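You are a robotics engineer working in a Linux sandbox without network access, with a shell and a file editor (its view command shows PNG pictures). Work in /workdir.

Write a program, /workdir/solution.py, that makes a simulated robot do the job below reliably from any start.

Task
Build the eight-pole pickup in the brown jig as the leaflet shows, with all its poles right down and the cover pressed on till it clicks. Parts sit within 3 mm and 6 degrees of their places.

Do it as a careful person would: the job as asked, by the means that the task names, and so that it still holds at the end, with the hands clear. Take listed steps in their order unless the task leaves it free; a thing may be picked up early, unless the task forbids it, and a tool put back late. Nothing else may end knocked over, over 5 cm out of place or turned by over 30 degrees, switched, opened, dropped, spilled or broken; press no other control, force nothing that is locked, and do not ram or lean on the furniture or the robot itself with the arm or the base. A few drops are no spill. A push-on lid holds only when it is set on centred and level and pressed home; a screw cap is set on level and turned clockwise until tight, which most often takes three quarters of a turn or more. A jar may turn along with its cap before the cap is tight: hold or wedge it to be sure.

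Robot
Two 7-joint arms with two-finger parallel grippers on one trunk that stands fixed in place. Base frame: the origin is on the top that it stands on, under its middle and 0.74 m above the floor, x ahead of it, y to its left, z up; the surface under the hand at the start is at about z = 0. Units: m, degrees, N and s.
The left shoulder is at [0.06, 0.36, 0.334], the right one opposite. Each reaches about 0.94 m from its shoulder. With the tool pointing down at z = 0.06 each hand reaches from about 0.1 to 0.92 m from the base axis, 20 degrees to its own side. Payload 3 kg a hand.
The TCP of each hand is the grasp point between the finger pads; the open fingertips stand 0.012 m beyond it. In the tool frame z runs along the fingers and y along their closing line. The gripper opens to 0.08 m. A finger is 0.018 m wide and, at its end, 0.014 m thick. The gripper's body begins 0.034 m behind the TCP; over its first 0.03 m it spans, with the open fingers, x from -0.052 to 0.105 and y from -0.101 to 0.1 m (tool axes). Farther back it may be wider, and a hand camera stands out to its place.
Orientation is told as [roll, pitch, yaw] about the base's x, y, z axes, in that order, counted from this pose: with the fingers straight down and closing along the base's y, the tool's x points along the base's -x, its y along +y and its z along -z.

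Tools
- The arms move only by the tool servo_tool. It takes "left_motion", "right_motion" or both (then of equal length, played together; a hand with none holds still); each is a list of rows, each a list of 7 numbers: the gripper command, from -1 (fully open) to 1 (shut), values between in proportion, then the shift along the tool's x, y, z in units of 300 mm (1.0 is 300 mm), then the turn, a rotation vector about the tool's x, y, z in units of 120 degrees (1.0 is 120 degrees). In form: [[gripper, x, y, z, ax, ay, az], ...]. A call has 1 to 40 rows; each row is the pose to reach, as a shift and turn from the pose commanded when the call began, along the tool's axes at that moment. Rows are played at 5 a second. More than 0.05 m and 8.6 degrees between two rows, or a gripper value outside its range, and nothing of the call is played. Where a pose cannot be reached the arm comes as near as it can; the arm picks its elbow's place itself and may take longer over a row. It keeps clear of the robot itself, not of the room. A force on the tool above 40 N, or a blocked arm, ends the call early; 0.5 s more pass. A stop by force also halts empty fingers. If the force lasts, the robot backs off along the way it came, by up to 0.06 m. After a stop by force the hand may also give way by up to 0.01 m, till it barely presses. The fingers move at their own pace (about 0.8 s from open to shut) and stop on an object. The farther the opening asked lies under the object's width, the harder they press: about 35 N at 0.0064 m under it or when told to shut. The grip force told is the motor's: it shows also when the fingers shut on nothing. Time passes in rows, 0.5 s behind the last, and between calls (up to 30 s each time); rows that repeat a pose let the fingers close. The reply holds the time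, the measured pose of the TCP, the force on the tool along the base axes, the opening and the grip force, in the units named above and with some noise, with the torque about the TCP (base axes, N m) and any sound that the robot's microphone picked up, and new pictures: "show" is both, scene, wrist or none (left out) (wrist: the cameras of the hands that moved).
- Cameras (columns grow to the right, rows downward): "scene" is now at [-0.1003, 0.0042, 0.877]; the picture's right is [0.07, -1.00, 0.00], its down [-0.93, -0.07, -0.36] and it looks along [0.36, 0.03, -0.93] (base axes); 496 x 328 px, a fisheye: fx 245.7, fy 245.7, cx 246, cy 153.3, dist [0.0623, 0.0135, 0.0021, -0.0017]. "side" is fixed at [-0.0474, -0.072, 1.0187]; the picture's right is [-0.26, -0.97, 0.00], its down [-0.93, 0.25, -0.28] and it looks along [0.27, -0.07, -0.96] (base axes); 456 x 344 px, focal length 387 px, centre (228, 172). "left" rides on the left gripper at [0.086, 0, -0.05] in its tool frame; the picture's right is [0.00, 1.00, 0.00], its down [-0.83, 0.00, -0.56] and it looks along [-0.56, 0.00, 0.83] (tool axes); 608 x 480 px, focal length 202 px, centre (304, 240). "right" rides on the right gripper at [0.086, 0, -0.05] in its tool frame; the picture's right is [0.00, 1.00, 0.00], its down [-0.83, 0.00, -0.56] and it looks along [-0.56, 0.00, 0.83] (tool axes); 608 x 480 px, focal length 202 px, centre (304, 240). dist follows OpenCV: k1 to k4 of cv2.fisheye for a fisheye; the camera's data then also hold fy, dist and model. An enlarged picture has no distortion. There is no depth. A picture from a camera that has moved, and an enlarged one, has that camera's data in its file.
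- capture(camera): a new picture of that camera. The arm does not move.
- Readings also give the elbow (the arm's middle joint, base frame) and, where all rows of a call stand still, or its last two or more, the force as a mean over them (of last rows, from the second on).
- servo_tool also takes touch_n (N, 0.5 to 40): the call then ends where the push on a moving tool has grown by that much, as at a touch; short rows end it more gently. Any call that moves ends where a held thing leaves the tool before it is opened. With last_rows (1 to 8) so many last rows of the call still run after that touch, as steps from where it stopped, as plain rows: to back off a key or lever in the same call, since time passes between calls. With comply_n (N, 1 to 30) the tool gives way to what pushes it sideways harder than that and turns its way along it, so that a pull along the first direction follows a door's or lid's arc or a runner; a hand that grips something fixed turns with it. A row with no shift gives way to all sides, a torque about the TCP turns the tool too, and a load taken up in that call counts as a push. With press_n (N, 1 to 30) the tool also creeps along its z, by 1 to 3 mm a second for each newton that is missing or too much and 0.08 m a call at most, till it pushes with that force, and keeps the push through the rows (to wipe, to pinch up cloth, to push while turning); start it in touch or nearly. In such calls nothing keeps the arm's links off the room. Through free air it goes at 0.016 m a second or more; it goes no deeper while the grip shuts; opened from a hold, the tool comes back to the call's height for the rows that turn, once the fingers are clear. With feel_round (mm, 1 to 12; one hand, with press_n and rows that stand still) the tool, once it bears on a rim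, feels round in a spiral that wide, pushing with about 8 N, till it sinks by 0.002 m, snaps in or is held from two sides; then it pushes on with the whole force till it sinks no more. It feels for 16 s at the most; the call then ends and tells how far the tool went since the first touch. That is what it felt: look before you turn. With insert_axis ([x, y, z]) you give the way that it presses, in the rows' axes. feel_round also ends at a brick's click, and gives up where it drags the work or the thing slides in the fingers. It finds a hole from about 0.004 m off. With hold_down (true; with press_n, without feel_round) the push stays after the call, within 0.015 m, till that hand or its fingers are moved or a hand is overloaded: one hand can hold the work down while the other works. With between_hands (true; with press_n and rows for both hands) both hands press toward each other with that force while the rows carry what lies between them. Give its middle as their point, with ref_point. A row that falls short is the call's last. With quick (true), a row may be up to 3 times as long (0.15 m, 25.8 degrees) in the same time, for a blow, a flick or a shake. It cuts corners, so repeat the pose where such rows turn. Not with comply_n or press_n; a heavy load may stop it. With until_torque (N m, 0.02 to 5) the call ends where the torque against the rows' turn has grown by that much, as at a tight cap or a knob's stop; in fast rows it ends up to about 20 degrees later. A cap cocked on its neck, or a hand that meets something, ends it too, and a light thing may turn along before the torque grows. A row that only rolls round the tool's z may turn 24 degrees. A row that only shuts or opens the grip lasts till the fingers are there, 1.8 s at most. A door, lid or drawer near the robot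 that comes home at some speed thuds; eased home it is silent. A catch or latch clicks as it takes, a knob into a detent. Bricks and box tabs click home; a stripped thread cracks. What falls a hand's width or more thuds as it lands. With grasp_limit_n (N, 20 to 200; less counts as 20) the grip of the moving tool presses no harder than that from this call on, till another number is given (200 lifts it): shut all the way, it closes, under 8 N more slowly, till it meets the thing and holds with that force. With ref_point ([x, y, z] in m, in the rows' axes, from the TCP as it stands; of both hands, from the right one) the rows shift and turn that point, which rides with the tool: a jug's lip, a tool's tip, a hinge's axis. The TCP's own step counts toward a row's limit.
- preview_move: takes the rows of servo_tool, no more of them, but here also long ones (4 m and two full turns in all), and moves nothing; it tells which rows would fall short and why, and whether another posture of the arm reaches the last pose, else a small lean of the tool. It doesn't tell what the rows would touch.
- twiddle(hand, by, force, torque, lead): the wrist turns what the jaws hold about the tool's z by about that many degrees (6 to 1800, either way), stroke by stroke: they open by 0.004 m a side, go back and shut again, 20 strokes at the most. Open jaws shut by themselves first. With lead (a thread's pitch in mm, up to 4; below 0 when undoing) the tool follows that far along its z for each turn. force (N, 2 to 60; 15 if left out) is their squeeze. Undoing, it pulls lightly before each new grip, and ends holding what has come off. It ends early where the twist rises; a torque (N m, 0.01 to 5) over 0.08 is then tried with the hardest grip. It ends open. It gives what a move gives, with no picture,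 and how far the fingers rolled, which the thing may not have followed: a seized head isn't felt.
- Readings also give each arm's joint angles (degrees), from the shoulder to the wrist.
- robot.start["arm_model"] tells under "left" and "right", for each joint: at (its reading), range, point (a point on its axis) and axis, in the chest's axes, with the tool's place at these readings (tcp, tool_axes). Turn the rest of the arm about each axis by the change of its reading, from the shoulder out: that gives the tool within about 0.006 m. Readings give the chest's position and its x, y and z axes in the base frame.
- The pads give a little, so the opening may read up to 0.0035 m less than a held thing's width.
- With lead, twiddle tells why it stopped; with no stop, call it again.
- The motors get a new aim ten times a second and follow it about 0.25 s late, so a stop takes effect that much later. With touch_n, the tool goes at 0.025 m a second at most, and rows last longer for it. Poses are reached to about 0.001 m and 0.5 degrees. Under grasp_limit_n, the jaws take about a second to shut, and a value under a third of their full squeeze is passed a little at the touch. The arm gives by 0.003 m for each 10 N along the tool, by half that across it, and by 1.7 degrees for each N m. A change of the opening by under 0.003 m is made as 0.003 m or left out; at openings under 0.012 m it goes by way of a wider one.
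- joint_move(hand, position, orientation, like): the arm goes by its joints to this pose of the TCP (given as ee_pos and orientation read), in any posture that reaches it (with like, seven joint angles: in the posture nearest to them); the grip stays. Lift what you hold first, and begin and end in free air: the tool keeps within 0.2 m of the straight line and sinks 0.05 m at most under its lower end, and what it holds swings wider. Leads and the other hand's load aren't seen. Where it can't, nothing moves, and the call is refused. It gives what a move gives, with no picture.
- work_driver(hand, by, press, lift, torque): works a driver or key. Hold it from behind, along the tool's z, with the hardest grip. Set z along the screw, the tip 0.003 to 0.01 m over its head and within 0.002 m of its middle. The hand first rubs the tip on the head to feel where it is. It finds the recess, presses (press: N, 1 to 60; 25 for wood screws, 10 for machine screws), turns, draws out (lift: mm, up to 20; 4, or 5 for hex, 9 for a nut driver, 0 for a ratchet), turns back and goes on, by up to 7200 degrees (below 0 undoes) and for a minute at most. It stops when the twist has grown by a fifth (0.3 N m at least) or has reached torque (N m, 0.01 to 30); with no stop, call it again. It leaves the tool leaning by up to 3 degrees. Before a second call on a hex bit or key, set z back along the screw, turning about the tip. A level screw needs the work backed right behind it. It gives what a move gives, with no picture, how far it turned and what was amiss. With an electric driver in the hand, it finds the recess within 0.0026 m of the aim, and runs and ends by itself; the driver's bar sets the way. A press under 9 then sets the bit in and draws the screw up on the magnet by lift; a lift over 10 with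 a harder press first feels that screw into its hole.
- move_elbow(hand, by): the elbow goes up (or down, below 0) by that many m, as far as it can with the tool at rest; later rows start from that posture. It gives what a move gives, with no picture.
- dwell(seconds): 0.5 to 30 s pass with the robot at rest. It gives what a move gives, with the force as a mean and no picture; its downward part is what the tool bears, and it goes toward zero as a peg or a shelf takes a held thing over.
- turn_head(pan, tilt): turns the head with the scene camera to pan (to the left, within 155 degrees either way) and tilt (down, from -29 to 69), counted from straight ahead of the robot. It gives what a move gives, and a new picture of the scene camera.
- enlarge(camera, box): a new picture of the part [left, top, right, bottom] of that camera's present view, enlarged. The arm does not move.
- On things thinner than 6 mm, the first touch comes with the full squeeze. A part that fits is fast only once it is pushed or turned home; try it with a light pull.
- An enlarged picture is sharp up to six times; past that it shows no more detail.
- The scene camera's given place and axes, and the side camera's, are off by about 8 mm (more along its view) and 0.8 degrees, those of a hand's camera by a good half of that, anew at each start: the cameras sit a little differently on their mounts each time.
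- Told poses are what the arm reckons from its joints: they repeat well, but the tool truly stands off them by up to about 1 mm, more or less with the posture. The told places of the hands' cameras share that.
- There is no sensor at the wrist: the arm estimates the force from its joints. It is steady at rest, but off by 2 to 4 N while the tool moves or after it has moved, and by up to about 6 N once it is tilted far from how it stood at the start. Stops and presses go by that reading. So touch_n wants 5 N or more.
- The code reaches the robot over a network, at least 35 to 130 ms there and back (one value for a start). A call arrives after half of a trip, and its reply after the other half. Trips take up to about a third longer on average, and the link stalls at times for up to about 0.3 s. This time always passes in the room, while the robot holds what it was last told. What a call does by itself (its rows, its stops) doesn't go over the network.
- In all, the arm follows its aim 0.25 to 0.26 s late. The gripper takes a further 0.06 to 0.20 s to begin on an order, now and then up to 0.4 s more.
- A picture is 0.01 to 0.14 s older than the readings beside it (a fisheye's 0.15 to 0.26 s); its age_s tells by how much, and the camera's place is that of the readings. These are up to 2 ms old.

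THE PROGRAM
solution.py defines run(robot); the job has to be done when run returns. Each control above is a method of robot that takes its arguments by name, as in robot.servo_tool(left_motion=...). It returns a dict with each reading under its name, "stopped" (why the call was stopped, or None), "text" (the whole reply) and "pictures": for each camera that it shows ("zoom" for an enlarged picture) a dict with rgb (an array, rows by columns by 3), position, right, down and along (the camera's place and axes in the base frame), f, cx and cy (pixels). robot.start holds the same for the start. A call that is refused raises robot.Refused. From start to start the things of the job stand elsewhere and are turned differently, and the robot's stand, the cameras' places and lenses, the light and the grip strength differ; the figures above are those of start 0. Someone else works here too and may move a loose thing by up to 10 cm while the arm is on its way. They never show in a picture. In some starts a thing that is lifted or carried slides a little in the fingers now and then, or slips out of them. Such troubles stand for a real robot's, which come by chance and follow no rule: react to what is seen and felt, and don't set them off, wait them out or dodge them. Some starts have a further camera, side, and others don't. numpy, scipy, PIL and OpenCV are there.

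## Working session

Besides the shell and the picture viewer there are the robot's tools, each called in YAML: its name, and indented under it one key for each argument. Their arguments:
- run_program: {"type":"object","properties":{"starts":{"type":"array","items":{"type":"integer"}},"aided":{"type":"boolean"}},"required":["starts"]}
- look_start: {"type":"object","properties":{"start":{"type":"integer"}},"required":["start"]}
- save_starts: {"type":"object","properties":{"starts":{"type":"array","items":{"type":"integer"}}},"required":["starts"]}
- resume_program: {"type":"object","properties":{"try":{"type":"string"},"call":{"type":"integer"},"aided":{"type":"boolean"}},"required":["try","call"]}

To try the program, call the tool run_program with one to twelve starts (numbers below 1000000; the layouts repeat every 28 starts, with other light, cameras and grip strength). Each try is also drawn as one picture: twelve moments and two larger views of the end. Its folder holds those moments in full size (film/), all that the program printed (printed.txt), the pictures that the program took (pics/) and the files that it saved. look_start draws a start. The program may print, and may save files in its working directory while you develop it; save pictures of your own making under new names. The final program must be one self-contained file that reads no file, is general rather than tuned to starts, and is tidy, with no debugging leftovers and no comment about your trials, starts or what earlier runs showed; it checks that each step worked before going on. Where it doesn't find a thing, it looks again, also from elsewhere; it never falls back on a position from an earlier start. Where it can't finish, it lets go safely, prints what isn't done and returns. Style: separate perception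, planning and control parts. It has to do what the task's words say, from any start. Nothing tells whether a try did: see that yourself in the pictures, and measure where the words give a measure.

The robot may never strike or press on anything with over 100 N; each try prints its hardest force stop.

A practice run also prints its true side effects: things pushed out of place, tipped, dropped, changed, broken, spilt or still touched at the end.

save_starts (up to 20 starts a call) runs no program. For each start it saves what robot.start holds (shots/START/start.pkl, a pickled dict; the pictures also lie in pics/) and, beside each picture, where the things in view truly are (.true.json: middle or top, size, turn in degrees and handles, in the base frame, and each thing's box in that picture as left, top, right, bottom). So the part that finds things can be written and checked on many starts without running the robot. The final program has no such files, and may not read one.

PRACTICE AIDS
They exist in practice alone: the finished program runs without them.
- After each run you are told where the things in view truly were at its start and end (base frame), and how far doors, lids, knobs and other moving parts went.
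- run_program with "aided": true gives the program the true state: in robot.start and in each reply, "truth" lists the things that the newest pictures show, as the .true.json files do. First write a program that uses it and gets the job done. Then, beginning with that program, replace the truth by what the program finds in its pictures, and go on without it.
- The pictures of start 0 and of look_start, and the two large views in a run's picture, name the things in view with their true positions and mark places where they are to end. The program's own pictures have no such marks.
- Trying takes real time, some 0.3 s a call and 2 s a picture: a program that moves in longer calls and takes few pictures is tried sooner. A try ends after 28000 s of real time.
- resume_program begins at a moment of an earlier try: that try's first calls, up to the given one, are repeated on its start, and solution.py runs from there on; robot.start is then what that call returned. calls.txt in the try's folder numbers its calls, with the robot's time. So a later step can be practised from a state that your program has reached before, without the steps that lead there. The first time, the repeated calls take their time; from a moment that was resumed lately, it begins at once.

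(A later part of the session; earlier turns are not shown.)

```bash
cd /workdir && cat src/45_inspection.py src/50_kinematics.py src/70_control.py src/75_pilot.py
```

```text
# ----------------------------------------------------------------------------- close looks

def bounds_of(thing, margin=6.0):
    (x, y), z = thing.shape.size[:2] / 2 + margin, thing.shape.size[2]
    return transform(thing.pose, Solid.box((-x, x), (-y, y), (-margin / 2, z + margin / 2)).corners)


def along_sight(pose, point, view, height):
    """The pose moved along the line of sight to one of its points, till that point has the given height.

    One picture tells a direction much better than a distance, and heights on the bench are known.
    """
    point = transform(pose, point)
    ray = point - view.eye
    return shifted(pose, ray * (height - point[2]) / ray[2])


def share_seen(thing, view, screens):
    return len(Outline(view, thing.shape, thing.pose, screens).points) / len(thing.shape.points)


def sighting(thing, view, screens, shift=4.0, turn=3.0, focus=None):
    """The fit of a resting thing near its last place; it is most exact at the focus."""
    turn, depth = (0.0, 0.2) if thing.shape is POLE else (4 * turn, 0.3) if thing.shape is FALLEN_POLE else (turn, 1.0)
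    span, leeway = on_table(thing.pose, shift, turn, 0), on_table(thing.pose, shift, turn, depth)
    if tilt_of(thing.pose) > 2.5 and thing.place[2] > 6:
        leeway[3:5] = leeway[3:5].clip(4.0)
    fit = locate(thing.shape, thing.pose, [view], span, leeway, screens)
    focus = thing.place if focus is None else focus
    fit.pose = along_sight(fit.pose, transform(inverse(thing.pose), focus), view, focus[2])
    return fit


class Grip:
    """A part in the fingers, with its pose in the tool frame."""

    def __init__(self, thing, tool, width):
        self.thing, self.width = thing, width
        self.pose = self.seen = inverse(tool) @ thing.pose

    def measure(self, tool, view, screens):
        """Finds the pose exactly, while the part still rests on the bench."""
        fit = self.fit(self.thing.pose, view, screens, (2.5, 0.6, 2.5, 0, 0, 0), 0.3)
        self.seen = inverse(tool) @ fit.pose
        self.pose = inverse(tool) @ along_sight(fit.pose, (0, 0, 0), view, self.thing.pose[2, 3])

    def fit(self, guess, view, screens, span, swing, depth=1.5):
        return locate(self.thing.shape, guess, [view], span, (1.5, 0.4, depth, 0.2, swing, 0.2), screens)

    def follow_slide(self, tool, view, screens):
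        """Takes account of how the part has moved in the fingers; False if it does not show."""
        before = tool @ self.seen
        fit = self.fit(before, view, screens, (6, 0, 6, 0, 9, 0), 4.0)
        slide = motion_of(inverse(before) @ along_sight(fit.pose, (0, 0, 0), view, before[2, 3]))
        if fit.support > 0.3 and (abs(slide[0]) > 0.45 or abs(slide[4]) > 1.5):
            change = inverse(tool) @ fit.pose @ inverse(self.seen)
            self.seen, self.pose = change @ self.seen, change @ self.pose
        self.thing.pose = tool @ self.pose
        return fit.support > 0.3

    @property
    def load(self):
        return [self.thing.shape.hull.placed(self.pose)]


def seated_fit(thing, view, screens):
    """The fit of a part that has been let go at its seat, however it has come to rest."""
    if thing.shape is POLE:
        return locate(POLE_HEAD, thing.pose, [view], (2.5, 2.5, 0, 0, 0, 0), (2.5, 2.5, 0, 0, 0, 0), screens)
    swings = np.degrees(3 / thing.shape.size[1::-1].clip(30))
    return locate(thing.shape, thing.pose, [view], (3, 2, 0, swings[0], 1.6 * swings[1], 2), (3, 3, 2, 5, 5, 3), screens)


def seated_pose(thing, view, screens):
    """Where a part lies in its seat, or None if it is not there or not right down."""
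    fit, (length, width, height) = seated_fit(thing, view, screens), thing.shape.size
    pose = along_sight(fit.pose, (0, 0, height), view, thing.pose[2, 3] + height)
    astray = np.linalg.norm(transform(pose, (0, 0, height)) - transform(thing.pose, (0, 0, height)))
    uneven = np.abs(pose[2, :2] * (length, width)).max()
    if fit.support > (0.45 if thing.shape is POLE else 0.3) and astray < (1.3 if thing.shape is POLE else 2.4) and uneven < 2:
        return flattened(pose, thing.pose[2, 3])
    return None


# =============================================================================
# Planning: the arms' reach
# =============================================================================

def spin(axis, angles):
    """Rotation matrices about one axis, for an array of angles in radians."""
    cross = np.cross(np.eye(3), axis)
    angles = np.asarray(angles)[..., None, None]
    return np.eye(3) + np.sin(angles) * cross + (1 - np.cos(angles)) * cross @ cross


def turned(rotations, vectors):
    return (rotations @ np.asarray(vectors)[..., None])[..., 0]


def angle_about(axis, start, end):
    return np.arctan2(np.cross(start, end) @ axis, (start * end).sum(axis=-1) - (start @ axis) * (end @ axis))


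def two_turns(outer, inner, start, end, branch):
    """Angles about two square axes, the inner one first, that take start to end; NaN if none do."""
    along_outer, along_inner = end @ outer, start @ inner
    rest = (start * start).sum(axis=-1) - along_outer ** 2 - along_inner ** 2
    across = branch * np.sqrt(np.where(rest >= 0, rest, np.nan))
    middle = along_outer[..., None] * outer + along_inner[..., None] * inner + across[..., None] * np.cross(outer, inner)
    return angle_about(outer, middle, end), angle_about(inner, start, middle)


class Linkage:
    """Kinematics of one arm, from the model that the robot tells."""

    def __init__(self, start, hand):
        model = start["arm_model"][hand]
        chest = frame(np.array(start["chest axes"]).T, 1000 * np.array(start["chest position"]))
        self.rest, self.limits = np.array(model["at"]), np.array(model["range"])
        self.points = transform(chest, 1000 * np.array(model["point"]))
        self.axes = unit(np.array(model["axis"]) @ chest[:3, :3].T)
        tool = Rotation.from_matrix(np.array(model["tool_axes"]).T).as_matrix()
        self.tool = chest @ frame(tool, 1000 * np.array(model["tcp"]))
        self.shoulder = self.points[1]

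    def postures(self, tool):
        """All postures that put the tool there, with the last joint in steps of four degrees."""
        shoulder, elbow, wrist, flange = self.points[[1, 3, 5, 6]]
        last = np.radians(np.arange(*self.limits[6], 4.0) - self.rest[6])
        last, wrist_branch, shoulder_branch = (grid.ravel() for grid in np.meshgrid(last, (-1, 1), (-1, 1)))
        move = tool @ inverse(self.tool)
        rotation = move[:3, :3] @ spin(self.axes[6], -last)
        reach = transform(move, flange) + turned(rotation, wrist - flange) - shoulder
        upper, fore = shoulder - elbow, wrist - elbow
        cosine = (upper @ upper + fore @ fore - (reach ** 2).sum(axis=1)) / (
            2 * np.linalg.norm(upper) * np.linalg.norm(fore))
        opened = angle_about(self.axes[3], fore, upper)
        bend = opened - np.sign(opened) * np.arccos(np.where(np.abs(cosine) <= 1, cosine, np.nan))
        back = elbow + turned(spin(self.axes[3], -bend), upper) - wrist
        roll, pitch = two_turns(self.axes[4], self.axes[5], turned(rotation.transpose(0, 2, 1), -reach), back,
                                wrist_branch)
        ball = rotation @ spin(self.axes[5], -pitch) @ spin(self.axes[4], -roll) @ spin(self.axes[3], -bend)
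        pan, lift = two_turns(self.axes[0], self.axes[1], np.tile(self.axes[2], (len(last), 1)), ball @ self.axes[2],
                              shoulder_branch)
        twisted = spin(self.axes[1], -lift) @ spin(self.axes[0], -pan) @ ball @ self.axes[1]
        twist = angle_about(self.axes[2], self.axes[1], twisted)
        joints = self.rest + np.degrees(np.stack([pan, lift, twist, bend, roll, pitch, last], axis=1))
        middle = self.limits.mean(axis=1)
        joints = (joints - middle + 180) % 360 - 180 + middle
        return joints[self.slack(joints) > 0]

    def slack(self, joints):
        """Degrees left to the nearest joint limit."""
        return np.minimum(joints - self.limits[:, 0], self.limits[:, 1] - joints).min(axis=-1)

    def skeleton(self, joints):
        """The joints' places and the tool's pose, for an array of postures."""
        joints = np.atleast_2d(joints)
        rotation, shift = np.tile(np.eye(3), (len(joints), 1, 1)), np.zeros((len(joints), 3))
        places = []
        for point, axis, angles in zip(self.points, self.axes, np.radians(joints - self.rest).T):
            places.append(rotation @ point + shift)
            rotation = rotation @ spin(axis, angles)
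            shift = places[-1] - rotation @ point
        moves = np.tile(np.eye(4), (len(joints), 1, 1))
        moves[:, :3, :3], moves[:, :3, 3] = rotation, shift
        return np.stack(places, axis=1), moves @ self.tool


# =============================================================================
# Control
# =============================================================================

GIVE_ACROSS = 0.15  # mm for each N


class Arm:
    """One arm with its gripper and its camera."""

    def __init__(self, robot, hand):
        self.robot, self.hand = robot, hand
        self.linkage = Linkage(robot.start, hand)
        self.reply = robot.start
        self.aim, self.landings = self.pose, 10
        self.asked_opening = WIDE_OPEN
        self.mount, self.calibrated = CAMERA_MOUNT, False
        self.heard_click = False

    # ------------------------------------------------------------------------- readings

    def reading(self, name):
        return np.array(self.reply[f"{self.hand}_{name}"], float)

    @property
    def pose(self):
        rotation = Rotation.from_euler("xyz", self.reading("orientation"), degrees=True).as_matrix()
        return frame(rotation @ POINTING_DOWN, 1000 * self.reading("ee_pos"))

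    @property
    def opening(self):
        return 1000 * float(self.reading("grip_width"))

    @property
    def joints(self):
        return self.reading("joint angles")

    @property
    def force(self):
        return self.reading("contact_force")

    # ------------------------------------------------------------------------- moving

    def rows(self, poses):
        grip = float(np.clip(1 - 2 * self.asked_opening / WIDE_OPEN, -1, 1))
        return [[grip, *map(float, motion_of(inverse(self.aim) @ pose) / np.repeat((300, 120), 3))] for pose in poses]

    def steps(self, path, stride, turn=7.5):
        poses = []
        for start, end in zip([self.aim, *path], path):
            distance, angle = gap_between(start, end)
            count = int(max(distance / stride, angle / turn)) + 1
            poses += [blend(start, end, (k + 1) / count) for k in range(count)]
        return poses

    def shortfall(self, path):
        """What the robot says stands in the way of this path, or None."""
        reply = self.robot.preview_move(**{f"{self.hand}_motion": self.rows(self.steps(path, 150, 40))})
        return reply.get(f"{self.hand} hand would fall short")

    def follow(self, path, stride=40.0, opening=None, rest=1, **options):
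        """Plays the path and tells whether the tool got to its end."""
        if opening is not None:
            self.asked_opening = opening
        poses = self.steps(path, stride)
        poses += poses[-1:] * rest
        for first in range(0, len(poses), 40):
            batch = poses[first:first + 40]
            distance, angle = gap_between(self.aim, batch[-1])
            self.reply = self.robot.servo_tool(**{f"{self.hand}_motion": self.rows(batch)}, **options)
            self.aim = batch[-1]
            self.heard_click |= "snap" in str(self.reply.get("heard"))
            pressed = "press_n" in options
            missed = np.any(np.array(gap_between(self.aim, self.pose)) > (6, 4)) and not pressed
            if self.reply["stopped"] or missed or pressed:
                self.aim, self.landings = self.pose, 0
            elif distance + angle > 2 and self.force[2] < 5:
                self.landings += 1
                self.aim = blend(self.aim, self.pose, max(1 / self.landings, 0.1))
            if self.reply["stopped"] or missed:
                return False
        return True

    def set_opening(self, opening, **options):
        return self.follow([self.aim], opening=opening, **options)

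    def align(self, goal, tolerance, radius=0.0):
        """Comes down onto the goal until points so far from the tool are about that near to their places."""
        for attempt in range(8):
            self.follow([raised(goal, 4), goal], stride=8)
            error = np.linalg.norm(self.pose[:2, 3] - goal[:2, 3])
            twist = radius * np.radians(motion_of(self.pose @ inverse(goal))[5])
            if np.hypot(error, twist) < tolerance * (1 + attempt / 10):
                return

    def lower(self, goal, touch=6.0, stride=4.0):
        """Goes down to the goal or to a touch that a second try confirms; gives the height that is left."""
        for _ in range(4):
            before = self.pose[2, 3]
            if self.follow([goal], stride, touch_n=touch) or self.pose[2, 3] - goal[2, 3] < 3 or before - self.pose[2, 3] < 1.5:
                break
        return self.pose[2, 3] - goal[2, 3]

    def press(self, force, path=(), **options):
        """Presses straight down, standing still or along a path."""
        self.follow(path or [self.aim], stride=3, rest=2 if path else 8, press_n=force,
                    insert_axis=(-self.aim[2, :3]).tolist(), **options)

    def press_straight(self, force):
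        """Presses down, and makes up for the way in which the arm gives sideways under the load."""
        self.press(force, [shifted(self.aim, GIVE_ACROSS * self.force * (1, 1, 0))] * 6)

    def raise_elbow(self):
        self.reply = self.robot.move_elbow(hand=self.hand, by=0.3)
        self.aim, self.landings = self.pose, 0

    def jump(self, like, goal=None):
        """Goes by the joints to this posture, or to the goal in the posture nearest to it."""
        goal = self.linkage.skeleton(like)[1][0] if goal is None else goal
        orientation = Rotation.from_matrix(goal[:3, :3] @ POINTING_DOWN).as_euler("xyz", degrees=True)
        try:
            self.reply = self.robot.joint_move(hand=self.hand, position=(goal[:3, 3] / 1000).tolist(),
                                               orientation=orientation.tolist(), like=list(map(float, like)))
        except self.robot.Refused:
            self.reply = {**self.reply, "stopped": None}
            return False
        arrived = not self.reply["stopped"] and gap_between(goal, self.pose)[0] < 3
        self.aim, self.landings = (goal, 10) if arrived else (self.pose, 0)
        return arrived

    # ------------------------------------------------------------------------- looking

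    def camera(self):
        """The view that the camera has now, without a picture."""
        picture = {"rgb": np.zeros((480, 608, 3), np.uint8), "f": 202.0, "cx": 304.0, "cy": 240.0}
        return self.view_of(picture)

    def view_of(self, picture):
        screens = [*(solid.placed(self.pose) for solid in hand_solids(self.opening)[:5]), *ROBOT_COLUMNS]
        return View(picture, self.pose @ self.mount, screens, round(self.opening, 1))

    def enlarged(self, middle, zoom):
        half = np.array([304.0, 240.0]) / zoom
        middle = np.clip(middle, half, (608, 480) - half)
        box = np.r_[middle - half, middle + half].clip(0, (608, 480, 608, 480))
        return self.view_of(self.robot.enlarge(camera=self.hand, box=box.tolist())["pictures"]["zoom"])

    def overview(self):
        return self.view_of(self.robot.capture(camera=self.hand)["pictures"][self.hand])

    def mosaic(self, points, most_tiles):
        """Enlarged pictures that cover these points, joined into one view."""
        pixels, tile = self.camera().project(np.asarray(points, float)), np.array([152, 120])
        low, high = pixels.min(axis=0).clip(0), pixels.max(axis=0).clip(None, (608, 480))
        counts = np.ceil((high - low) / tile - 0.1).astype(int).clip(1, most_tiles)
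        corner = np.clip((low + high - counts * tile) // 2, 0, (608, 480) - counts * tile)
        tiles = [[self.enlarged(corner + tile * (column + 0.5, row + 0.5), 4.0) for column in range(counts[0])]
                 for row in range(counts[1])]
        view = tiles[0][0]
        view.rgb = joined([[tile.rgb for tile in row] for row in tiles])
        return view

    def look_at(self, points):
        """The closest view that holds all these points."""
        pixels = (self.camera().project(np.asarray(points, float)) + 0.5).clip(0, (608, 480))
        low, high = pixels.min(axis=0), pixels.max(axis=0)
        zoom = np.clip(np.min((608, 480) / np.maximum(high - low, 1.0)), 1.0, 6.0)
        return self.enlarged((low + high) / 2, zoom)

    def calibrate(self):
        """Finds how the camera sits on the hand, from the fingers at two openings."""
        self.mount, views = CAMERA_MOUNT, []
        for opening in (24.0, WIDE_OPEN):
            self.set_opening(opening, rest=4)
            bounds = Solid.box((-18, 18), (-opening / 2 - 32, opening / 2 + 32), (-34, 18)).corners
            view = self.look_at(transform(self.pose, bounds))
            view.pose, view.screens = CAMERA_MOUNT, []
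            views.append(view)
        fit = Fit(np.eye(4))
        for span in (16, 4, 2):
            fit = locate(Fingers(), fit.pose, views, (span, span, span, 0, 0, 0), (5, 5, 5, 0.6, 0.6, 0.6))
        self.mount = inverse(fit.pose) @ CAMERA_MOUNT
        self.calibrated = fit.support > 0.65
        return self.calibrated


class Setback(Exception):
    """A step has not worked, and the job has to be planned anew."""


class Lost(Setback):
    """A thing is not where it was thought to be, and has to be looked for."""


HIGH_UP = 330.0
READY = {"left": tool_pose(280, -100, HIGH_UP), "right": tool_pose(350, -500, HIGH_UP, 0, 15)}
PARKED = {"left": (-12, -29, 0, 134, 0, 74, -12), "right": (7, -44, -56, 121, -35, 88, 7)}


class Pilot:
    """Takes the hands from place to place; one works while the other is parked."""

    def __init__(self, arms, reach, bench):
        self.arms, self.reach, self.bench = arms, reach, bench
        self.working = None

    def engage(self, hand):
        """The arm of this hand, with the other one out of its way."""
        if hand != self.working:
            self.working = None
            for arm in self.arms.values():
                self.rise(arm)
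            if not (self.park(self.arms[HANDS[hand == "left"]]) and self.hop(self.arms[hand], READY[hand])):
                raise Setback("the arms do not get out of each other's way")
            self.working = hand
        return self.arms[hand]

    def park(self, arm):
        """Puts an arm aside, with the housing of its shoulder turned away from the work."""
        posture = np.array(PARKED[arm.hand], float)
        return arm.jump(posture) or self.hop(arm, READY[arm.hand]) and arm.jump(posture)

    def hop(self, arm, goal):
        """Goes from one pose above everything on the bench to another; False if that is out of reach."""
        posture = self.reach[arm.hand].best(goal)[1]
        return posture is not None and (arm.jump(posture, goal) or arm.follow([goal]))

    def rise(self, arm):
        """Gets the hand above everything on the bench."""
        if arm.pose[2, 3] < HIGH_UP - 5 and not (self.bench.jig and self.find_way(arm, READY[arm.hand], arm.joints)):
            arm.follow([raised(arm.aim, HIGH_UP + 30 - arm.aim[2, 3])], rest=0)

    def lift(self, arm, load=(), over=()):
        """Goes up to where the hand passes over the work; after a hard press the first try falls short."""
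        goal = hovering(arm.aim, passing_height(self.bench, *over), load)
        return arm.follow([goal], stride=12) or not arm.reply["stopped"] and arm.follow([goal], stride=12)

    def can_reach(self, arm, tool, posture):
        """Asks the robot about a pose that leaves the arm little room."""
        reach = self.reach[arm.hand]
        if reach.spare(posture) < DOUBTFUL and any(
                "no clear posture" in (arm.shortfall([raised(tool, height)]) or "") for height in (0, HEADROOM)):
            reach.refuse(tool, posture)
            return False
        return True

    def travel(self, arm, tool, posture, load=(), over=()):
        """Goes to hover over this pose, in a posture from which the hand can go down to it and up again."""
        goal = hovering(tool, passing_height(self.bench, *over), load)
        if not self.find_way(arm, goal, posture, [tool, raised(tool, HEADROOM)], load):
            self.reach[arm.hand].refuse(tool, posture)
            raise Setback(f"the {arm.hand} arm finds no way to {tool[:3, 3].round()}")

    def find_way(self, arm, goal, posture, onward=(), load=()):
        """Goes straight if the arm can, and else rearranges it on the way."""
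        room, reach = Room(self.bench), self.reach[arm.hand]
        opening = arm.opening if load else max(arm.opening, arm.asked_opening)
        turn, posture = reach.plain_turn(goal, arm.joints), reach.near(goal, posture)
        if turn is not None and self.go_straight(arm, room, goal, turn, onward, opening, load):
            if abs(arm.joints[4] - posture[4]) > 45:
                arm.raise_elbow()
            return True
        for skipped in range(3 if posture is not None else 0):
            routes = joint_routes(room, reach, arm.joints, posture, opening, load)
            route = next(itertools.islice(routes, 2 * skipped, None), None)
            if route is None or all(arm.jump(joints) for joints in route):
                break
            self.check_unhindered(arm)
        return self.go_straight(arm, room, goal, 0, onward, opening, load)

    def go_straight(self, arm, room, goal, turn, onward, opening, load):
        for path in itertools.islice(servo_routes(room, arm.aim, goal, turn, opening, load), 2):
            if not arm.shortfall([*path, *onward]):
                arrived = arm.follow(path)
                self.check_unhindered(arm)
                return arrived
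        return False

    @staticmethod
    def check_unhindered(arm):
        if arm.reply["stopped"]:
            raise Lost(f"the {arm.hand} arm was stopped on its way, or its load has slipped")
```

```bash
cd /workdir && cat src/80_task.py dev.py x5.py
```

```text
# =============================================================================
# The task
# =============================================================================

LOOKOUTS = {"right": ((380, -560, HIGH_UP, 0, 26), (300, -380, HIGH_UP, 0, 18)),
            "left": ((370, -220, HIGH_UP, 0, 26), (250, -40, HIGH_UP, 0, 12))}
LOOKOUT_SHIFTS = ((0, 0, 0, 0, 0), (-40, 55, 0, 0, 0), (-30, -30, 0, 0, 0))
NARROW_SURVEY = [(x, y, 0) for x in (35, 495) for y in (-700, 60)], (3, 2)
BROAD_SURVEY = [(x, y, 0) for x in (-70, 530) for y in (-780, 140)], (4, 3)
COVER_TWISTS = (0.0, 1.1, -1.1, 2.2, -2.2)
MOST_SETBACKS, MOST_MOVES = 30, 200


class Job:
    """Puts the parts in one by one, in the leaflet's order."""

    def __init__(self, robot):
        self.robot, self.bench = robot, Bench()
        self.arms = {hand: Arm(robot, hand) for hand in HANDS}
        self.planner = Planner(self.bench, self.arms)
        self.pilot = Pilot(self.arms, self.planner.reach, self.bench)
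        self.grip, self.surveys, self.misfit = None, 0, False

    def build(self):
        """Works till all is done or nothing more helps."""
        must_look, setbacks, moves = True, 0, 0
        while self.bench.left_to_do() and setbacks < MOST_SETBACKS and moves < MOST_MOVES:
            shape, moves = self.bench.left_to_do()[0], moves + 1
            try:
                if must_look or not any(thing.shape is shape for thing in self.bench.loose):
                    self.survey()
                must_look = False
                self.advance(shape)
            except (Setback, self.robot.Refused) as setback:
                print(f"Setback: {setback}.")
                must_look, setbacks = must_look or type(setback) is not Setback, setbacks + 1

    def survey(self):
        """Looks over the bench with both hands; when it is repeated, more broadly and from other places."""
        shift, extent = LOOKOUT_SHIFTS[self.surveys % len(LOOKOUT_SHIFTS)], BROAD_SURVEY if self.surveys else NARROW_SURVEY
        close, wide, self.surveys = [], [], self.surveys + 1
        for hand, stations in LOOKOUTS.items():
            arm = self.pilot.engage(hand)
            self.pilot.rise(arm)
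            for station in stations:
                if self.pilot.hop(arm, tool_pose(*np.add(station, shift))) and (arm.calibrated or arm.calibrate()):
                    wide.append(arm.overview())
                    close.append(arm.mosaic(*extent))
        if not close or not self.bench.read_survey(close, wide):
            raise Lost("the jig does not show")

    def advance(self, shape):
        """Makes one move towards getting a part of this kind into its seat."""
        for seat, thing in itertools.product(self.bench.open_seats(shape), self.bench.loose):
            if seat.holds(thing) and not self.misfit:
                self.bench.loose.remove(thing)
                return self.confirm(seat, nearest_likeness(shape, seat.pose, thing.pose))
        move = self.planner.next_move(shape)
        if move is None:
            self.planner.forget_refusals()
            self.bench.doubted, self.misfit = [], False
            raise Lost(f"no {shape.name} is found where it can be taken")
        arm = self.pilot.engage(move.hand)
        self.planner.hand = move.hand
        if all(self.pilot.can_reach(arm, stance.tool, stance.posture) for stance in (move.start, move.end)):
            self.approach(arm, move)
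            return self.drag(arm, move) if move.drags else self.transfer(arm, move)
        return None

    def transfer(self, arm, move):
        """Takes a part and sets it into its seat, or down elsewhere."""
        try:
            self.take(arm, move)
            self.carry(arm, move)
            if not move.seat:
                return self.set_down(arm, move)
            pose = self.insert(arm, move)
        except (Setback, self.robot.Refused):
            self.empty_hand(arm, move)
            raise
        return self.confirm(move.seat, pose, arm)

    # ------------------------------------------------------------------------- looking closely

    def look_at(self, arm, thing, shift=4.0, turn=3.0, focus=None, view=None, hidden_by=()):
        """Finds a thing again near its last place; False if it is in view and not there."""
        view = view or arm.look_at(bounds_of(thing, shift + 3))
        screens = [*self.bench.screens(thing), *hidden_by]
        looks = Thing(self.bench.looks_of(thing), thing.pose)
        if share_seen(looks, view, screens) < 0.15:
            return True
        fit = sighting(looks, view, screens, shift, turn, focus)
        if fit.support > 0.3:
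            self.bench.move(thing, fit.pose)
        return fit.support > 0.3

    def look_at_seat(self, arm, seat, part):
        """Finds the jig and then what the part goes onto; gives the close view of both."""
        mouth = seat.pose[:3, 3] + HANDLING[seat.shape].mouth * UP
        if not self.look_at(arm, self.bench.jig, focus=mouth, hidden_by=[part.hull]):
            raise Lost("the jig is not where it was")
        view = arm.look_at(np.vstack([bounds_of(part), bounds_of(Thing(seat.shape, seat.pose), 10.0)]))
        mouth = seat.pose[:3, 3] + HANDLING[seat.shape].mouth * UP
        if seat.mate is not self.bench.jig:
            self.look_at(arm, seat.mate, 2.0, 1.5, mouth, view, [part.hull])
        return view

    # ------------------------------------------------------------------------- taking and setting down

    def approach(self, arm, move):
        """Hovers over the part and fits the grasp to what shows from there."""
        thing, start = move.thing, move.start
        self.planner.tried.append(start.tool)
        arm.asked_opening = start.opening
        self.pilot.travel(arm, start.tool, start.posture)
        thing.pose = planned = start.tool @ inverse(move.hold)
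        for other in [thing, *self.bench.near_hand(start.tool, start.opening, thing)]:
            if not self.look_at(arm, other, 7.0 if other.has_fallen else 4.0):
                self.bench.doubted.append(other)
                raise Lost(f"the {other.shape.name} is not where it was")
        start.tool = nearest_likeness(thing.shape, thing.pose, planned) @ move.hold
        if (gap_between(planned @ move.hold, start.tool)[1] > 12
                or Room(self.bench, [thing]).spare(start.tool, start.opening, rise=25.0) < -0.6):
            raise Setback(f"the {thing.shape.name} has to be taken in another way")

    def take(self, arm, move):
        thing, tool = move.thing, move.start.tool
        arm.align(hovering(tool, thing.hull.high[2] + 4), 0.7)
        blocked, width = arm.lower(tool, 8.0) > 1.5, width_in(thing.shape, move.hold)
        if not blocked:
            arm.set_opening(0.0, rest=5)
        if blocked or not min(thing.shape.size[1], width) - 3.5 < arm.opening < width + 1.5:
            self.bench.doubted.append(thing)
            raise Lost(f"the fingers do not get hold of the {thing.shape.name}")
        self.bench.loose.remove(thing)
        centred = arm.pose @ inverse(move.hold)
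        thing.pose = raised(centred, (tool @ inverse(move.hold))[2, 3] - centred[2, 3])
        self.grip, self.misfit = Grip(thing, arm.pose, arm.opening), False
        for each in self.arms.values():
            each.heard_click = False
        if move.seat:
            self.grip.measure(arm.pose, arm.look_at(bounds_of(thing)), self.bench.screens(thing))

    def check_grip(self, arm):
        if arm.opening < self.grip.width - 3:
            raise Lost(f"the {self.grip.thing.shape.name} has slipped")

    def carry(self, arm, move):
        self.pilot.lift(arm, self.grip.load)
        self.check_grip(arm)
        self.pilot.travel(arm, move.end.tool, move.end.posture, self.grip.load)
        self.check_grip(arm)
        self.grip.thing.pose = arm.pose @ self.grip.pose

    def set_down(self, arm, move):
        """Lowers the part till it touches the bench, lets go and checks how it has come to rest."""
        thing = self.grip.thing
        arm.lower(raised(move.end.tool, 4.0))
        self.check_grip(arm)
        arm.lower(raised(move.end.tool, -5.0), stride=1.5)
        self.let_go(arm, max(move.end.opening, arm.opening + 5))
        thing.pose = move.goal
        self.bench.loose.append(thing)
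        if not self.look_at(arm, thing, 9.0, 6.0):
            raise Lost(f"the {thing.shape.name} has not stayed where it was set down")

    def let_go(self, arm, opening):
        released = [Thing(self.grip.thing.shape, arm.pose @ self.grip.pose)] if self.grip else []
        self.grip = None
        arm.set_opening(opening, rest=4)
        self.pilot.lift(arm, over=released)

    def empty_hand(self, arm, move):
        """After a setback: a part that is still held is set down on the open bench."""
        for place in itertools.islice(self.planner.places_for(move, self.grip), 4) if self.grip else ():
            arm.set_opening(0.0, rest=4)
            self.grip.width = arm.opening
            if arm.opening < 4:
                break
            try:
                self.carry(arm, place)
                return self.set_down(arm, place)
            except Setback:
                if not self.grip:
                    raise
        self.release(arm, move.start.opening)

    def release(self, arm, opening):
        """Lets go of whatever is still held as low as it can, and backs off upwards."""
        if self.grip and arm.opening > 4:
            arm.lower(raised(arm.aim, -lowest_point(arm.aim, self.grip.load)))
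            opening = max(opening, arm.opening + 5)
        self.let_go(arm, opening)
        arm.follow([raised(arm.aim, 25)])

    def drag(self, arm, move):
        """Draws a part along the bench under the fingertips."""
        thing, goal = move.thing, move.goal
        arm.lower(raised(move.start.tool, -3.0))
        arm.press(8.0, [raised(move.end.tool, arm.aim[2, 3] - move.end.tool[2, 3])])
        self.pilot.lift(arm)
        distance, angle = gap_between(thing.pose, goal)
        start = thing.pose
        for share in (0.8, 0.25):
            thing.pose = blend(start, goal, share)
            if self.look_at(arm, thing, 5 + 0.3 * distance, 5 + 0.3 * angle):
                return
        raise Lost(f"the {thing.shape.name} has not followed the fingers")

    # ------------------------------------------------------------------------- building

    def insert(self, arm, move):
        """Sets the held part into its seat and lets go; gives the pose that it should have."""
        seat, grip, handling = move.seat, self.grip, HANDLING[move.seat.shape]
        thing, turn = grip.thing, motion(rz=yaw_of(inverse(seat.pose) @ move.goal))
        for twist in COVER_TWISTS if thing.shape is COVER else (0, 0, 0):
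            view = self.look_at_seat(arm, seat, thing)
            if not grip.follow_slide(arm.pose, view, self.bench.screens(thing)):
                raise Setback(f"the {thing.shape.name} does not show in the fingers")
            tool = seat.pose @ turn @ motion(rz=twist) @ inverse(grip.pose)
            lift, opening = lowest_release(Room(self.bench), thing.shape, tool)
            if lift is None:
                raise Setback(f"the {thing.shape.name} is held so that it cannot be set in")
            arm.align(raised(tool, handling.mouth + 2.5), 0.3, thing.shape.size[0] / 2)
            entered = self.enter(arm, thing.shape, tool, lift)
            self.check_grip(arm)
            if entered and thing.shape is COVER:
                self.press_home(arm)
            if self.has_clicked() if thing.shape is COVER else entered:
                break
            self.pilot.lift(arm, grip.load)
            self.check_grip(arm)
            thing.pose = arm.pose @ grip.pose
        else:
            raise Setback(f"the {thing.shape.name} does not go in")
        self.let_go(arm, opening)
        return seat.pose @ turn

    def confirm(self, seat, pose, arm=None):
        """Counts a part as built once it is seen right down, or the cover once it has clicked; else works it in."""
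        thing, turn = Thing(seat.shape, pose, mate=seat.mate), inverse(seat.pose) @ pose
        self.misfit = True
        arm = arm or self.hover_over(seat)[0]
        for attempt in range(4):
            thing.pose = seat.pose @ turn
            if self.has_clicked() if thing.shape is COVER else self.sits(arm, seat, thing):
                self.misfit = False
                return self.bench.built.append(thing)
            if attempt < 3:
                arm = self.settle(seat, 2.0 + attempt)
        raise Lost(f"the {thing.shape.name} does not sit right")

    def hover_over(self, seat):
        """Goes to where the fingertips can be put on the part in this seat; gives the arm and that stance."""
        presses = self.planner.presses(Thing(seat.shape, seat.pose), Room(self.bench))
        if not presses:
            raise Lost(f"the {seat.shape.name} cannot be reached in its seat")
        _, self.planner.hand, _, stance = presses[0]
        arm = self.pilot.engage(self.planner.hand)
        arm.asked_opening = seat.shape.size[1] + 15
        self.pilot.travel(arm, stance.tool, stance.posture, over=[Thing(seat.shape, raised(seat.pose, 10))])
        return arm, stance

    def settle(self, seat, radius):
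        """Presses on a part that lies high and works it round in a small circle."""
        arm, stance = self.hover_over(seat)
        arm.set_opening(stance.opening, rest=4)
        arm.lower(raised(stance.tool, -2.0))
        circle = [shifted(arm.aim, (*point, 0)) for point in radius * ring(1.0, pieces=12)]
        arm.press(6.0, [*circle, circle[0], arm.aim])
        if seat.shape is COVER:
            self.press_home(arm)
        self.pilot.lift(arm, over=[Thing(seat.shape, raised(seat.pose, 4))])
        arm.set_opening(seat.shape.size[1] + 15, rest=4)
        return arm

    def enter(self, arm, shape, tool, lift):
        """Lowers the part into its seat, feeling round for it if it comes down on the rim."""
        low_enough = lift + min(2.8 if shape is COVER else 1.5, (HANDLING[shape].mouth - lift) / 2 + 0.4)
        arm.lower(raised(tool, lift if shape is POLE else lift - 4))
        if arm.pose[2, 3] - tool[2, 3] > low_enough:
            arm.press(10.0, feel_round=3)
        return arm.pose[2, 3] - tool[2, 3] <= low_enough

    def press_home(self, arm):
        """Presses harder and harder until the click is heard."""
        for force in (16.0, 24.0, 30.0):
            arm.press_straight(force)
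            if self.has_clicked():
                return
        arm.follow([raised(arm.aim, -2.0)], stride=1, rest=3)

    def has_clicked(self):
        return any(arm.heard_click for arm in self.arms.values())

    def sits(self, arm, seat, thing):
        turn = inverse(seat.pose) @ thing.pose
        view = self.look_at_seat(arm, seat, thing)
        thing.pose = seat.pose @ turn
        pose = seated_pose(thing, view, self.bench.screens(thing))
        if pose is not None:
            thing.pose = pose
        return pose is not None

    def finish(self):
        """Takes the hands clear and tells what is left undone."""
        left = self.bench.left_to_do()
        print("Not put in: " + ", ".join(shape.name for shape in left) if left else "The pickup is built.")
        if self.grip:
            self.release(self.arms[self.planner.hand], 0.0)
        for arm in self.arms.values():
            with contextlib.suppress(Setback, self.robot.Refused):
                self.pilot.rise(arm)


def run(robot):
    job = Job(robot)
    try:
        job.build()
    finally:
        job.finish()


# ---- development logging
import pickle, time, traceback, sys
np.set_printoptions(suppress=True,precision=2,linewidth=220)
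LOG=[]; TXT=[]; CALLS=[0]
def say(*a): TXT.append(f'[{CALLS[0]}] '+' '.join(map(str,a)))
def desc(T): return f"({T[0,3]:.2f},{T[1,3]:.2f},{T[2,3]:.2f}) yaw {yaw_of(T):.2f} tilt {motion_of(inverse(flattened(T))@T)[3:5]}"
def wrap(obj,name,after):
    f=getattr(obj,name)
    def g(*a,**k):
        r=f(*a,**k); after(r,*a,**k); return r
    setattr(obj,name,g)
def _follow(r,a,path,stride=40,opening=None,rest=1,**o):
    e=a.pose[:3,3]-path[-1][:3,3]; o.pop('insert_axis',0)
    ex={k:v for k,v in a.reply.items() if k not in ('stopped','text','clock','pictures','chest position','chest axes','head pan, tilt','truth') and not k.startswith(('left_','right_')) and 'joints allow' not in k and 'stopped' not in k}
    say(f"   {a.hand[0]} follow t={a.reply['clock']:.0f} {station_of(a.pose).round(1)} err {e} F {a.force.round(1)} w {a.opening:.1f} {o or ''} {'' if r else 'NO'} {(a.reply['stopped'] or '')[:110]} {ex or ''}")
wrap(Arm,'follow',_follow)
wrap(Arm,'raise_elbow',lambda r,a: say('   elbow',a.joints.round()))
wrap(Arm,'jump',lambda r,a,like,g=None: say(f"   {a.hand[0]} jump t={a.reply['clock']:.0f} {station_of(a.pose).round()} {r} q {a.joints.round()} dq {np.abs(a.joints-like).max():.0f} w {a.opening:.1f} {(a.reply['stopped'] or '')[:110]}"))
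wrap(Arm,'shortfall',lambda r,a,p: r and say('   SHORT',len(p),station_of(p[-1]).round(),r[:200]))
wrap(Arm,'calibrate',lambda r,a: say('cal',a.hand,r,motion_of(a.mount@inverse(CAMERA_MOUNT))))
wrap(Pilot,'travel',lambda r,p,a,g,post,*x,**k: say('   arrived q',a.joints.round(),'planned',post.round(),'clear',p.reach[a.hand].clearance(a.joints)[0].round()))
wrap(Planner,'next_move',lambda m,p,s: say('MOVE',s.name,m and (m.hand,m.thing.shape.name,'drag' if m.drags else 'seat' if m.seat else 'relay',round(float(m.cost),1),str(station_of(m.start.tool).round()),m.start.opening,str(station_of(m.end.tool).round()))))
def _survey(r,b,close,wide):
    say('SURVEY',r,r and desc(b.jig.pose),[(t.shape.name,*t.place.round().tolist(),round(t.support,2)) for t in b.loose+b.fixtures+b.leaflets])
    LOG.append(dict(tag='survey',call=CALLS[0],close=[pack(v) for v in close],wide=[pack(v) for v in wide],jig=r and b.jig.pose,built=[(t.shape.name,t.pose) for t in b.built],loose=[(t.shape.name,t.pose) for t in b.loose]))
wrap(Bench,'read_survey',_survey)
def pack(v): return dict(png=cv2.imencode('.jpg',v.rgb,[1,97])[1],f=v.focal,c=v.centre,pose=v.pose,opening=v.opening,screens=[s.corners for s in v.screens])
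_locate=locate
def locate(shape,guess,views,span,leeway=None,screens=()):
    f=_locate(shape,guess,views,span,leeway,screens); who=sys._getframe(1).f_code.co_name
    if who in ('sighting','fit','seated_fit'):
        say(f'  {who} {shape.name} sup {f.support:.2f} n {f.count} moved {motion_of(inverse(guess)@f.pose)} f {views[0].focal:.0f}')
        LOG.append(dict(tag=who,call=CALLS[0],shape=shape.name,obj=None if shape in (JIG,BASEPLATE,MAGNET,COIL,POLE,COVER,RACK,*BOXES) else (shape.points,shape.tangents),guess=guess,views=[pack(v) for v in views],span=span,leeway=leeway,screens=[s.corners for s in screens],fit=f.pose,support=f.support))
    return f
wrap(Job,'sits',lambda r,j,a,s,t: say('SITS',t.shape.name,r,'rel',motion_of(inverse(s.pose)@t.pose)[:3]))
wrap(Job,'enter',lambda r,j,a,s,tool,lift: say('ENTER',s.name,r,'lift',lift,'off',a.pose[:3,3]-tool[:3,3]))
_print=print
def print(*a): say('!!',*a); _print(f'[{CALLS[0]}]',*a)
_run=run
MOST_SETBACKS=8
def run(robot):
    t0=time.time()
    for n in ('servo_tool','joint_move','capture','enlarge','preview_move','dwell','move_elbow'):
        wrap(robot,n,lambda r,*a,**k: (CALLS.__setitem__(0,CALLS[0]+1), r.get('heard') and say('HEARD',r['heard'])))
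    try: _run(robot)
    except Exception: print(traceback.format_exc()[-900:])
    finally:
        _print('real',round(time.time()-t0),'calls',CALLS[0]); open('trace.txt','w').write('\n'.join(TXT)+'\n'); pickle.dump(LOG,open('log.pkl','wb'))

# ---- practice: parts let fall on the way
MOST_SETBACKS=14
_run5=run
def run(robot):
    rng=np.random.default_rng(int(abs(robot.start['left_joint angles'][0]*1000+robot.start['pictures']['scene']['f']*100))+SEED)
    plan=set(rng.choice(4,1).tolist())|set((4+rng.choice(9,2,replace=False)).tolist()); state=dict(armed=False,done=set(),job=None)
    _carry=Job.carry
    def carry(job,arm,move):
        n=len(job.bench.built); state['armed']=bool(move.seat) and n in plan and n not in state['done']; state['n']=n; state['w']=arm.opening
        try: return _carry(job,arm,move)
        finally: state['armed']=False
    Job.carry=carry
    _follow=Arm.follow
    def follow(arm,path,stride=40.0,*a,**k):
        if not(state['armed'] and stride==40.0): return _follow(arm,path,stride,*a,**k)
        state['armed']=False; state['done'].add(state['n'])
        poses=arm.steps(path,stride)[:36]; cut=int(len(poses)*rng.uniform(0.35,1.0)); poses=(poses+poses[-1:]*2)[:cut+2]
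        rows=arm.rows(poses)
        for r in rows[max(cut-1,0):]: r[0]=1-2*(state['w']+12)/80
        arm.reply=robot.servo_tool(**{arm.hand+'_motion':rows}); arm.aim=arm.pose
        print('DROP',state['n'],station_of(arm.pose).round())
        arm.set_opening(0.0,rest=4); arm.reply={**arm.reply,'stopped':'the held thing left the tool'}
        return False
    Arm.follow=follow
    _run5(robot)
SEED=1
```

```bash
cd /workdir && sed -n 1,280p src/60_planning.py
```

```text
COLUMNS = (((60, 360, 0), (60, 360, 333), 0), ((60, -360, 0), (60, -360, 333), 0), ((0, 0, 0), (-130, 0, 850), 25))
RIGHT_HOUSING = np.array([(71, -434, 333), (49, -286, 333)], float)
HAND_POINTS = np.vstack([*(BODY_SOLIDS[0].corners * (1, share, 1) for share in (1, 0.5, 0)),
                         BODY_SOLIDS[1].corners, BODY_SOLIDS[2].corners, [(0, 0, -130), (0, 0, -207), (0, 0, -250)]])
HAND_BERTH = np.r_[np.full(len(HAND_POINTS) - 11, 99.0), np.full(8, 104.0), np.full(3, 120.0)]
FOREARM_BERTH, HOUSING_BERTH = 183.0, 110.0
HEADROOM = 52.0
DOUBTFUL, HOPELESS = 25.0, -12.0


class Reach:
    """Which postures of one arm keep clear of the robot itself and of the leaflets."""

    def __init__(self, linkage, bench):
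        self.linkage, self.bench = linkage, bench
        self.refused, self._known = [], {}

    def clearance(self, joints):
        """Millimetres to spare in each of these postures, and the height of its elbow."""
        places, tools = self.linkage.skeleton(joints)
        hand = HAND_POINTS @ tools[:, :3, :3].transpose(0, 2, 1) + tools[:, None, :3, 3]
        elbow, wrist = places[:, 3], places[:, 5]
        forearm = wrist[:, None] + np.array([0, 0.15, 0.3, 0.6, 1.0])[:, None] * (elbow - wrist)[:, None]
        spare = [forearm[..., 2] - 125, elbow[:, 2:] - 200]
        for foot, top, slimmer in COLUMNS:
            axis = np.array(foot, float), np.array(top, float)
            spare.append(distance_to_segment(hand, *axis) - HAND_BERTH + slimmer)
            spare.append(distance_to_segment(forearm, *axis) - FOREARM_BERTH + 2 * slimmer)
        if self.linkage.shoulder[1] > 0:
            spare.append(distance_to_segment(hand[:, -2:], *RIGHT_HOUSING) - HOUSING_BERTH)
        spare += [leaflet.hull.distance(forearm) - 100 for leaflet in self.bench.leaflets]
        return np.hstack(spare).min(axis=1), elbow[:, 2]

    def options(self, tool):
        """The clear postures that reach this pose, and how awkward each is."""
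        joints = self.linkage.postures(tool)
        joints = joints[(self.linkage.slack(joints) > 4) & (joints[:, 3] > 37)]
        if not len(joints):
            return joints, np.zeros(0)
        spare, elbow = self.clearance(joints)
        shortages = np.stack([20 - self.linkage.slack(joints), 55 - joints[:, 3], 20 - spare, (420 - elbow) / 8])
        strain = ((shortages.clip(0) / 12) ** 2).sum(axis=0) + ((joints[:, [2, 4]] / 70) ** 2).sum(axis=1)
        return joints[spare > HOPELESS], (strain + 0.4 * (3 - spare).clip(0))[spare > HOPELESS]

    def near(self, tool, joints):
        """The clear posture for this pose that is the best to go to from the given one, or None."""
        options, strain = self.options(tool)
        return options[np.argmin(np.linalg.norm(options - joints, axis=1) / 15 + strain)] if len(options) else None

    def plain_turn(self, tool, joints):
        """The change of yaw on the way from this posture to the pose; None if the arm has to be rearranged."""
        goal = self.near(tool, joints)
        if goal is None or np.abs(goal - joints)[[2, 4]].max() > 60 or min(goal[5], joints[5]) < 8:
            return None
        poses = self.linkage.skeleton(np.linspace(joints, goal, 20))[1]
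        return wrapped(np.diff([station_of(pose)[3] for pose in poses])).sum()

    def best(self, tool):
        """The least strain and its posture for working at this pose and just above it."""
        key = tuple(station_of(tool).round())
        if key not in self._known:
            self._known[key] = np.inf, None
            low, low_strain = self.options(tool)
            high, high_strain = self.options(raised(tool, HEADROOM)) if len(low) else (low, low_strain)
            if len(high):
                change = np.linalg.norm(low[:, None] - high, axis=2)
                strain = np.maximum(low_strain[:, None], high_strain) + ((change - 15).clip(0) / 10) ** 2
                if strain.min() < 18:
                    self._known[key] = strain.min(), low[strain.min(axis=1).argmin()]
        strain, posture = self._known[key]
        for other, spare in self.refused if posture is not None else ():
            if np.all(np.array(gap_between(tool, other)) < (25, 12)) and self.spare(posture) < spare + 3:
                return np.inf, None
        return strain, posture

    def spare(self, posture):
        return min(self.clearance(posture)[0][0], DOUBTFUL)

    def refuse(self, tool, posture):
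        """Rules out this pose and those near it that leave the arm no more room."""
        self.refused.append((tool, self.spare(posture)))


# ----------------------------------------------------------------------------- room for the hand

FOOT_OUTLINE = [(x, side * y) for side in (-1, 1) for x, y in ((73, 12), (62, 38), (10, 90), (-15, 98), (-150, 98))]
ARM_FEET = [Solid.prism(FOOT_OUTLINE, 0, 140).placed(motion(60, y)) for y in (-360, 360)]
CRUISING_HEIGHT = 40.0
FINGER_MARGIN, BODY_MARGIN = 1.0, 3.0


def way_up(tool):
    """The way out of a grasp: as near to straight up as the faces of the jaws allow."""
    return unit(UP - tool[2, 1] * tool[:3, 1])


class Room:
    """The solids that a hand has to keep clear of."""

    def __init__(self, bench, without=()):
        self.solids = [TRUNK, *ARM_FEET, *bench.guitar, *bench.jig.solids,
                       *(LEAFLET.hull.placed(leaflet.pose @ motion(-5)) for leaflet in bench.leaflets),
                       *(thing.hull for thing in bench.fixtures)]
        for thing in bench.built + bench.loose:
            if thing not in without:
                self.solids += thing.solids if thing.shape is BASEPLATE else [thing.hull]
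        self.lows = np.array([solid.low for solid in self.solids])
        self.highs = np.array([solid.high for solid in self.solids])
        self._admitted = {}

    def gap(self, solid, enough):
        """The distance to the nearest solid, if it is less than enough."""
        near = np.flatnonzero((np.maximum(self.lows - solid.high, solid.low - self.highs) < enough).all(axis=1))
        return min([enough, *(solid.separation(self.solids[k]) for k in near)])

    def spare(self, tool, opening, load=(), rise=0.0, enough=0.0):
        """Millimetres to spare beyond the margins, for a hand that may rise so far from here."""
        fingers = finger_solids(round(opening, 1))
        for solid, margin in [*((solid, FINGER_MARGIN) for solid in [*fingers, *load]),
                              *((solid, BODY_MARGIN) for solid in BODY_SOLIDS)]:
            solid = solid.placed(tool).swept(rise * way_up(tool)) if rise else solid.placed(tool)
            enough = min(self.gap(solid, enough + margin), solid.low[2]) - margin
            if enough < 0:
                break
        return enough

    def admits(self, tool, opening, rise=25.0):
        key = (tool.tobytes(), opening, rise)
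        if key not in self._admitted:
            self._admitted[key] = self.spare(tool, opening, rise=rise) >= 0
        return self._admitted[key]


def lowest_point(tool, load=()):
    return min(solid.placed(tool).low[2] for solid in [*finger_solids(20.0), *BODY_SOLIDS[:3], *load])


def passing_height(bench, *others):
    """The height at which a hand and its load pass over the parts, loose or built."""
    return max([CRUISING_HEIGHT, *(thing.hull.high[2] + 9 for thing in [*bench.built, *bench.loose, *others])])


def hovering(tool, floor, load=()):
    """The lowest pose on the way up from this one at which the hand and its load are over that floor."""
    way = way_up(tool)
    return shifted(tool, way / way[2] * max(0.0, floor - lowest_point(tool, load)))


# ----------------------------------------------------------------------------- routes

def between(start, end, stride=20.0, turn=10.0):
    """Poses from one station to another, the last included."""
    count = int(max(np.linalg.norm(end[:3] - start[:3]) / stride, np.abs(end[3:] - start[3:]).max() / turn)) + 1
    return [tool_pose(*(start + (end - start) * (k + 1) / count)) for k in range(count)]


def is_free(room, poses, opening, load):
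    """Whether the hand keeps its distance along the way, or at least as much as it has at the ends."""
    ends = (poses[0], poses[-1])
    wanted = min(room.spare(pose, opening, load, enough=6.0) for pose in ends) - 0.5
    floor = min(CRUISING_HEIGHT, *(lowest_point(pose, load) for pose in ends)) - 3
    return all(lowest_point(pose, load) > floor and room.spare(pose, opening, load, enough=6.0) >= wanted
               for pose in poses[1:-1])


def servo_routes(room, start, goal, turn, opening, load):
    """Paths of the tool that are free, the plainest first; turn is a hint of the change of yaw."""
    first, last = station_of(start), station_of(goal)
    last[3] = first[3] + turn + wrapped(last[3] - first[3] - turn)
    middle = (first + last) / 2
    for extra, via in itertools.product((0, 18, 45, 120), (None, (320, middle[1]), (370, middle[1]), (250, -150))):
        height = min(first[2], last[2]) + extra
        stations = [np.r_[end[:2], max(end[2], height), end[3:]] for end in (first, last)]
        if via is not None:
            stations[1:1] = [np.r_[via, end[2:]] for end in stations]
        stations = [first, *stations, last]
        legs = [leg for leg in zip(stations, stations[1:]) if np.abs(leg[1] - leg[0]).max() > 0.5]
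        if is_free(room, [start, *(pose for leg in legs for pose in between(*leg)), goal], opening, load):
            paths = [between(*leg, 150, 40) for leg in legs]
            yield [pose for path in paths for pose in [*path, path[-1]]][:-2] + [goal]


def joint_routes(room, reach, start, goal, opening, load):
    """Series of postures from one to another that are free, the shortest first."""
    def tool_at(joints):
        return reach.linkage.skeleton(joints)[1]

    def above(joints):
        tool = tool_at(joints)[0]
        outward = unit((tool[:3, 3] - reach.linkage.shoulder) * (1, 1, 0))
        lifted = (reach.near(shifted(tool, shift), joints) for shift in (90 * UP, 90 * UP + 70 * outward, 260 * UP))
        return [None, *(posture for posture in lifted if posture is not None)]

    hubs = [None]
    for place in ((300, 0.6 * reach.linkage.shoulder[1], 400), (330, 1.3 * reach.linkage.shoulder[1], 400)):
        hub = reach.best(tool_pose(*place))[1]
        if hub is not None:
            hubs.append(np.r_[hub[:6], (start[6] + goal[6]) / 2])
    routes = [np.array([posture for posture in (start, *stops, goal) if posture is not None])
              for stops in itertools.product(above(start), hubs, above(goal))]
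    for route in sorted(routes, key=lambda route: np.linalg.norm(np.diff(route, axis=0), axis=1).sum()):
        legs = [np.linspace(a, b, int(np.abs(b - a).max() / 5) + 2) for a, b in zip(route, route[1:])]
        spare = reach.clearance(np.vstack(legs))[0]
        if spare.min() > min(spare[0], 0) - 8 and is_free(room, tool_at(np.vstack(legs)), opening, load):
            yield [posture for leg in legs for posture in leg[:0:-12][::-1]]


# ----------------------------------------------------------------------------- moves

@dataclass(frozen=True)
class Handling:
    """How a kind of part is taken, dragged and set in."""
    flank: float     # height of the sides that it is held by
    tips: tuple      # heights of the fingertips over its foot
    offsets: tuple   # places of the grip along it
    back: tuple      # height of the face that the fingertips drag it by, and their opening
    mouth: float     # height over its seat at which it begins to enter
    entry: float     # how far it has to have entered before it is let go

    @property
    def drop(self):
        """The greatest height over its seat at which it may be let go."""
        return self.mouth - self.entry


HANDLING = {
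    BASEPLATE: Handling(8.0, (1.5, 3.8), (0, 6, -6, 15, -15, 25, -25, 34, -34), (2.2, 2.0), 2.85, 2.5),
    MAGNET: Handling(6.0, (3.3,), (0, 8, -8, 16, -16, 23, -23), (6.0, 22.0), 4.7, 1.4),
    COIL: Handling(12.0, (7.0,), (0, 10, -10, 20, -20, 28, -28), (12.0, 36.0), 10.0, 3.5),
    POLE: Handling(24.0, (15.0, 18.5), (0,), (24.0, 0.0), 17.8, 6.0),
    COVER: Handling(16.0, (4.0, 9.0), (0, 10, -10, 20, -20, 32, -32), (16.0, 40.0), 19.5, 19.0),
}


@dataclass
class Stance:
    """A pose of the tool that is free and in reach."""
    tool: np.ndarray
    opening: float
    cost: float
    posture: np.ndarray


@dataclass
class Move:
    """A part is carried, or dragged, from where the hand meets it to where the hand leaves it."""
    hand: str
    thing: Thing
    hold: np.ndarray
    start: Stance
    end: Stance
    goal: np.ndarray
    cost: float
    seat: Seat = None
    drags: bool = False


def tip_to_tool(pitch):
    """Where the TCP is from the fingers' lowest corner, along and above the bench."""
    sine, cosine = np.sin(np.radians(abs(pitch))), np.cos(np.radians(pitch))
    return np.sign(pitch) * (FINGERTIP * sine - 9 * cosine), FINGERTIP * cosine + 9 * sine


def width_in(shape, hold):
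    """How wide a part is between jaws that are placed so."""
    return np.abs(hold[:3, 1]) @ np.r_[shape.size[:2], HANDLING[shape].flank]


def holds_on(thing, goal):
    """Poses of the tool in the frame of a part that is to go to the goal, each with a cost."""
    if thing.lies:
        return holds_on_lying_pole(not Thing(POLE, goal).lies) + holds_on_leaning_pole(tilt_of(thing.pose))
    handling = HANDLING[thing.shape]
    grounds = [(0.3 * rank, motion(z=tip)) for rank, tip in enumerate(handling.tips)]
    for roll, overlap in itertools.product((0, 10, -10, 20, -20), (6, 3)) if thing.has_fallen and thing.shape is not POLE else ():
        rolled = motion(z=handling.flank / 2, rx=roll)
        edge = transform(inverse(rolled), [(0, side * thing.shape.size[1] / 2, handling.flank) for side in (-1, 1)])[:, 2].min()
        grounds.append((abs(roll) / 8 + 3 / overlap, rolled @ motion(z=edge - overlap)))
```

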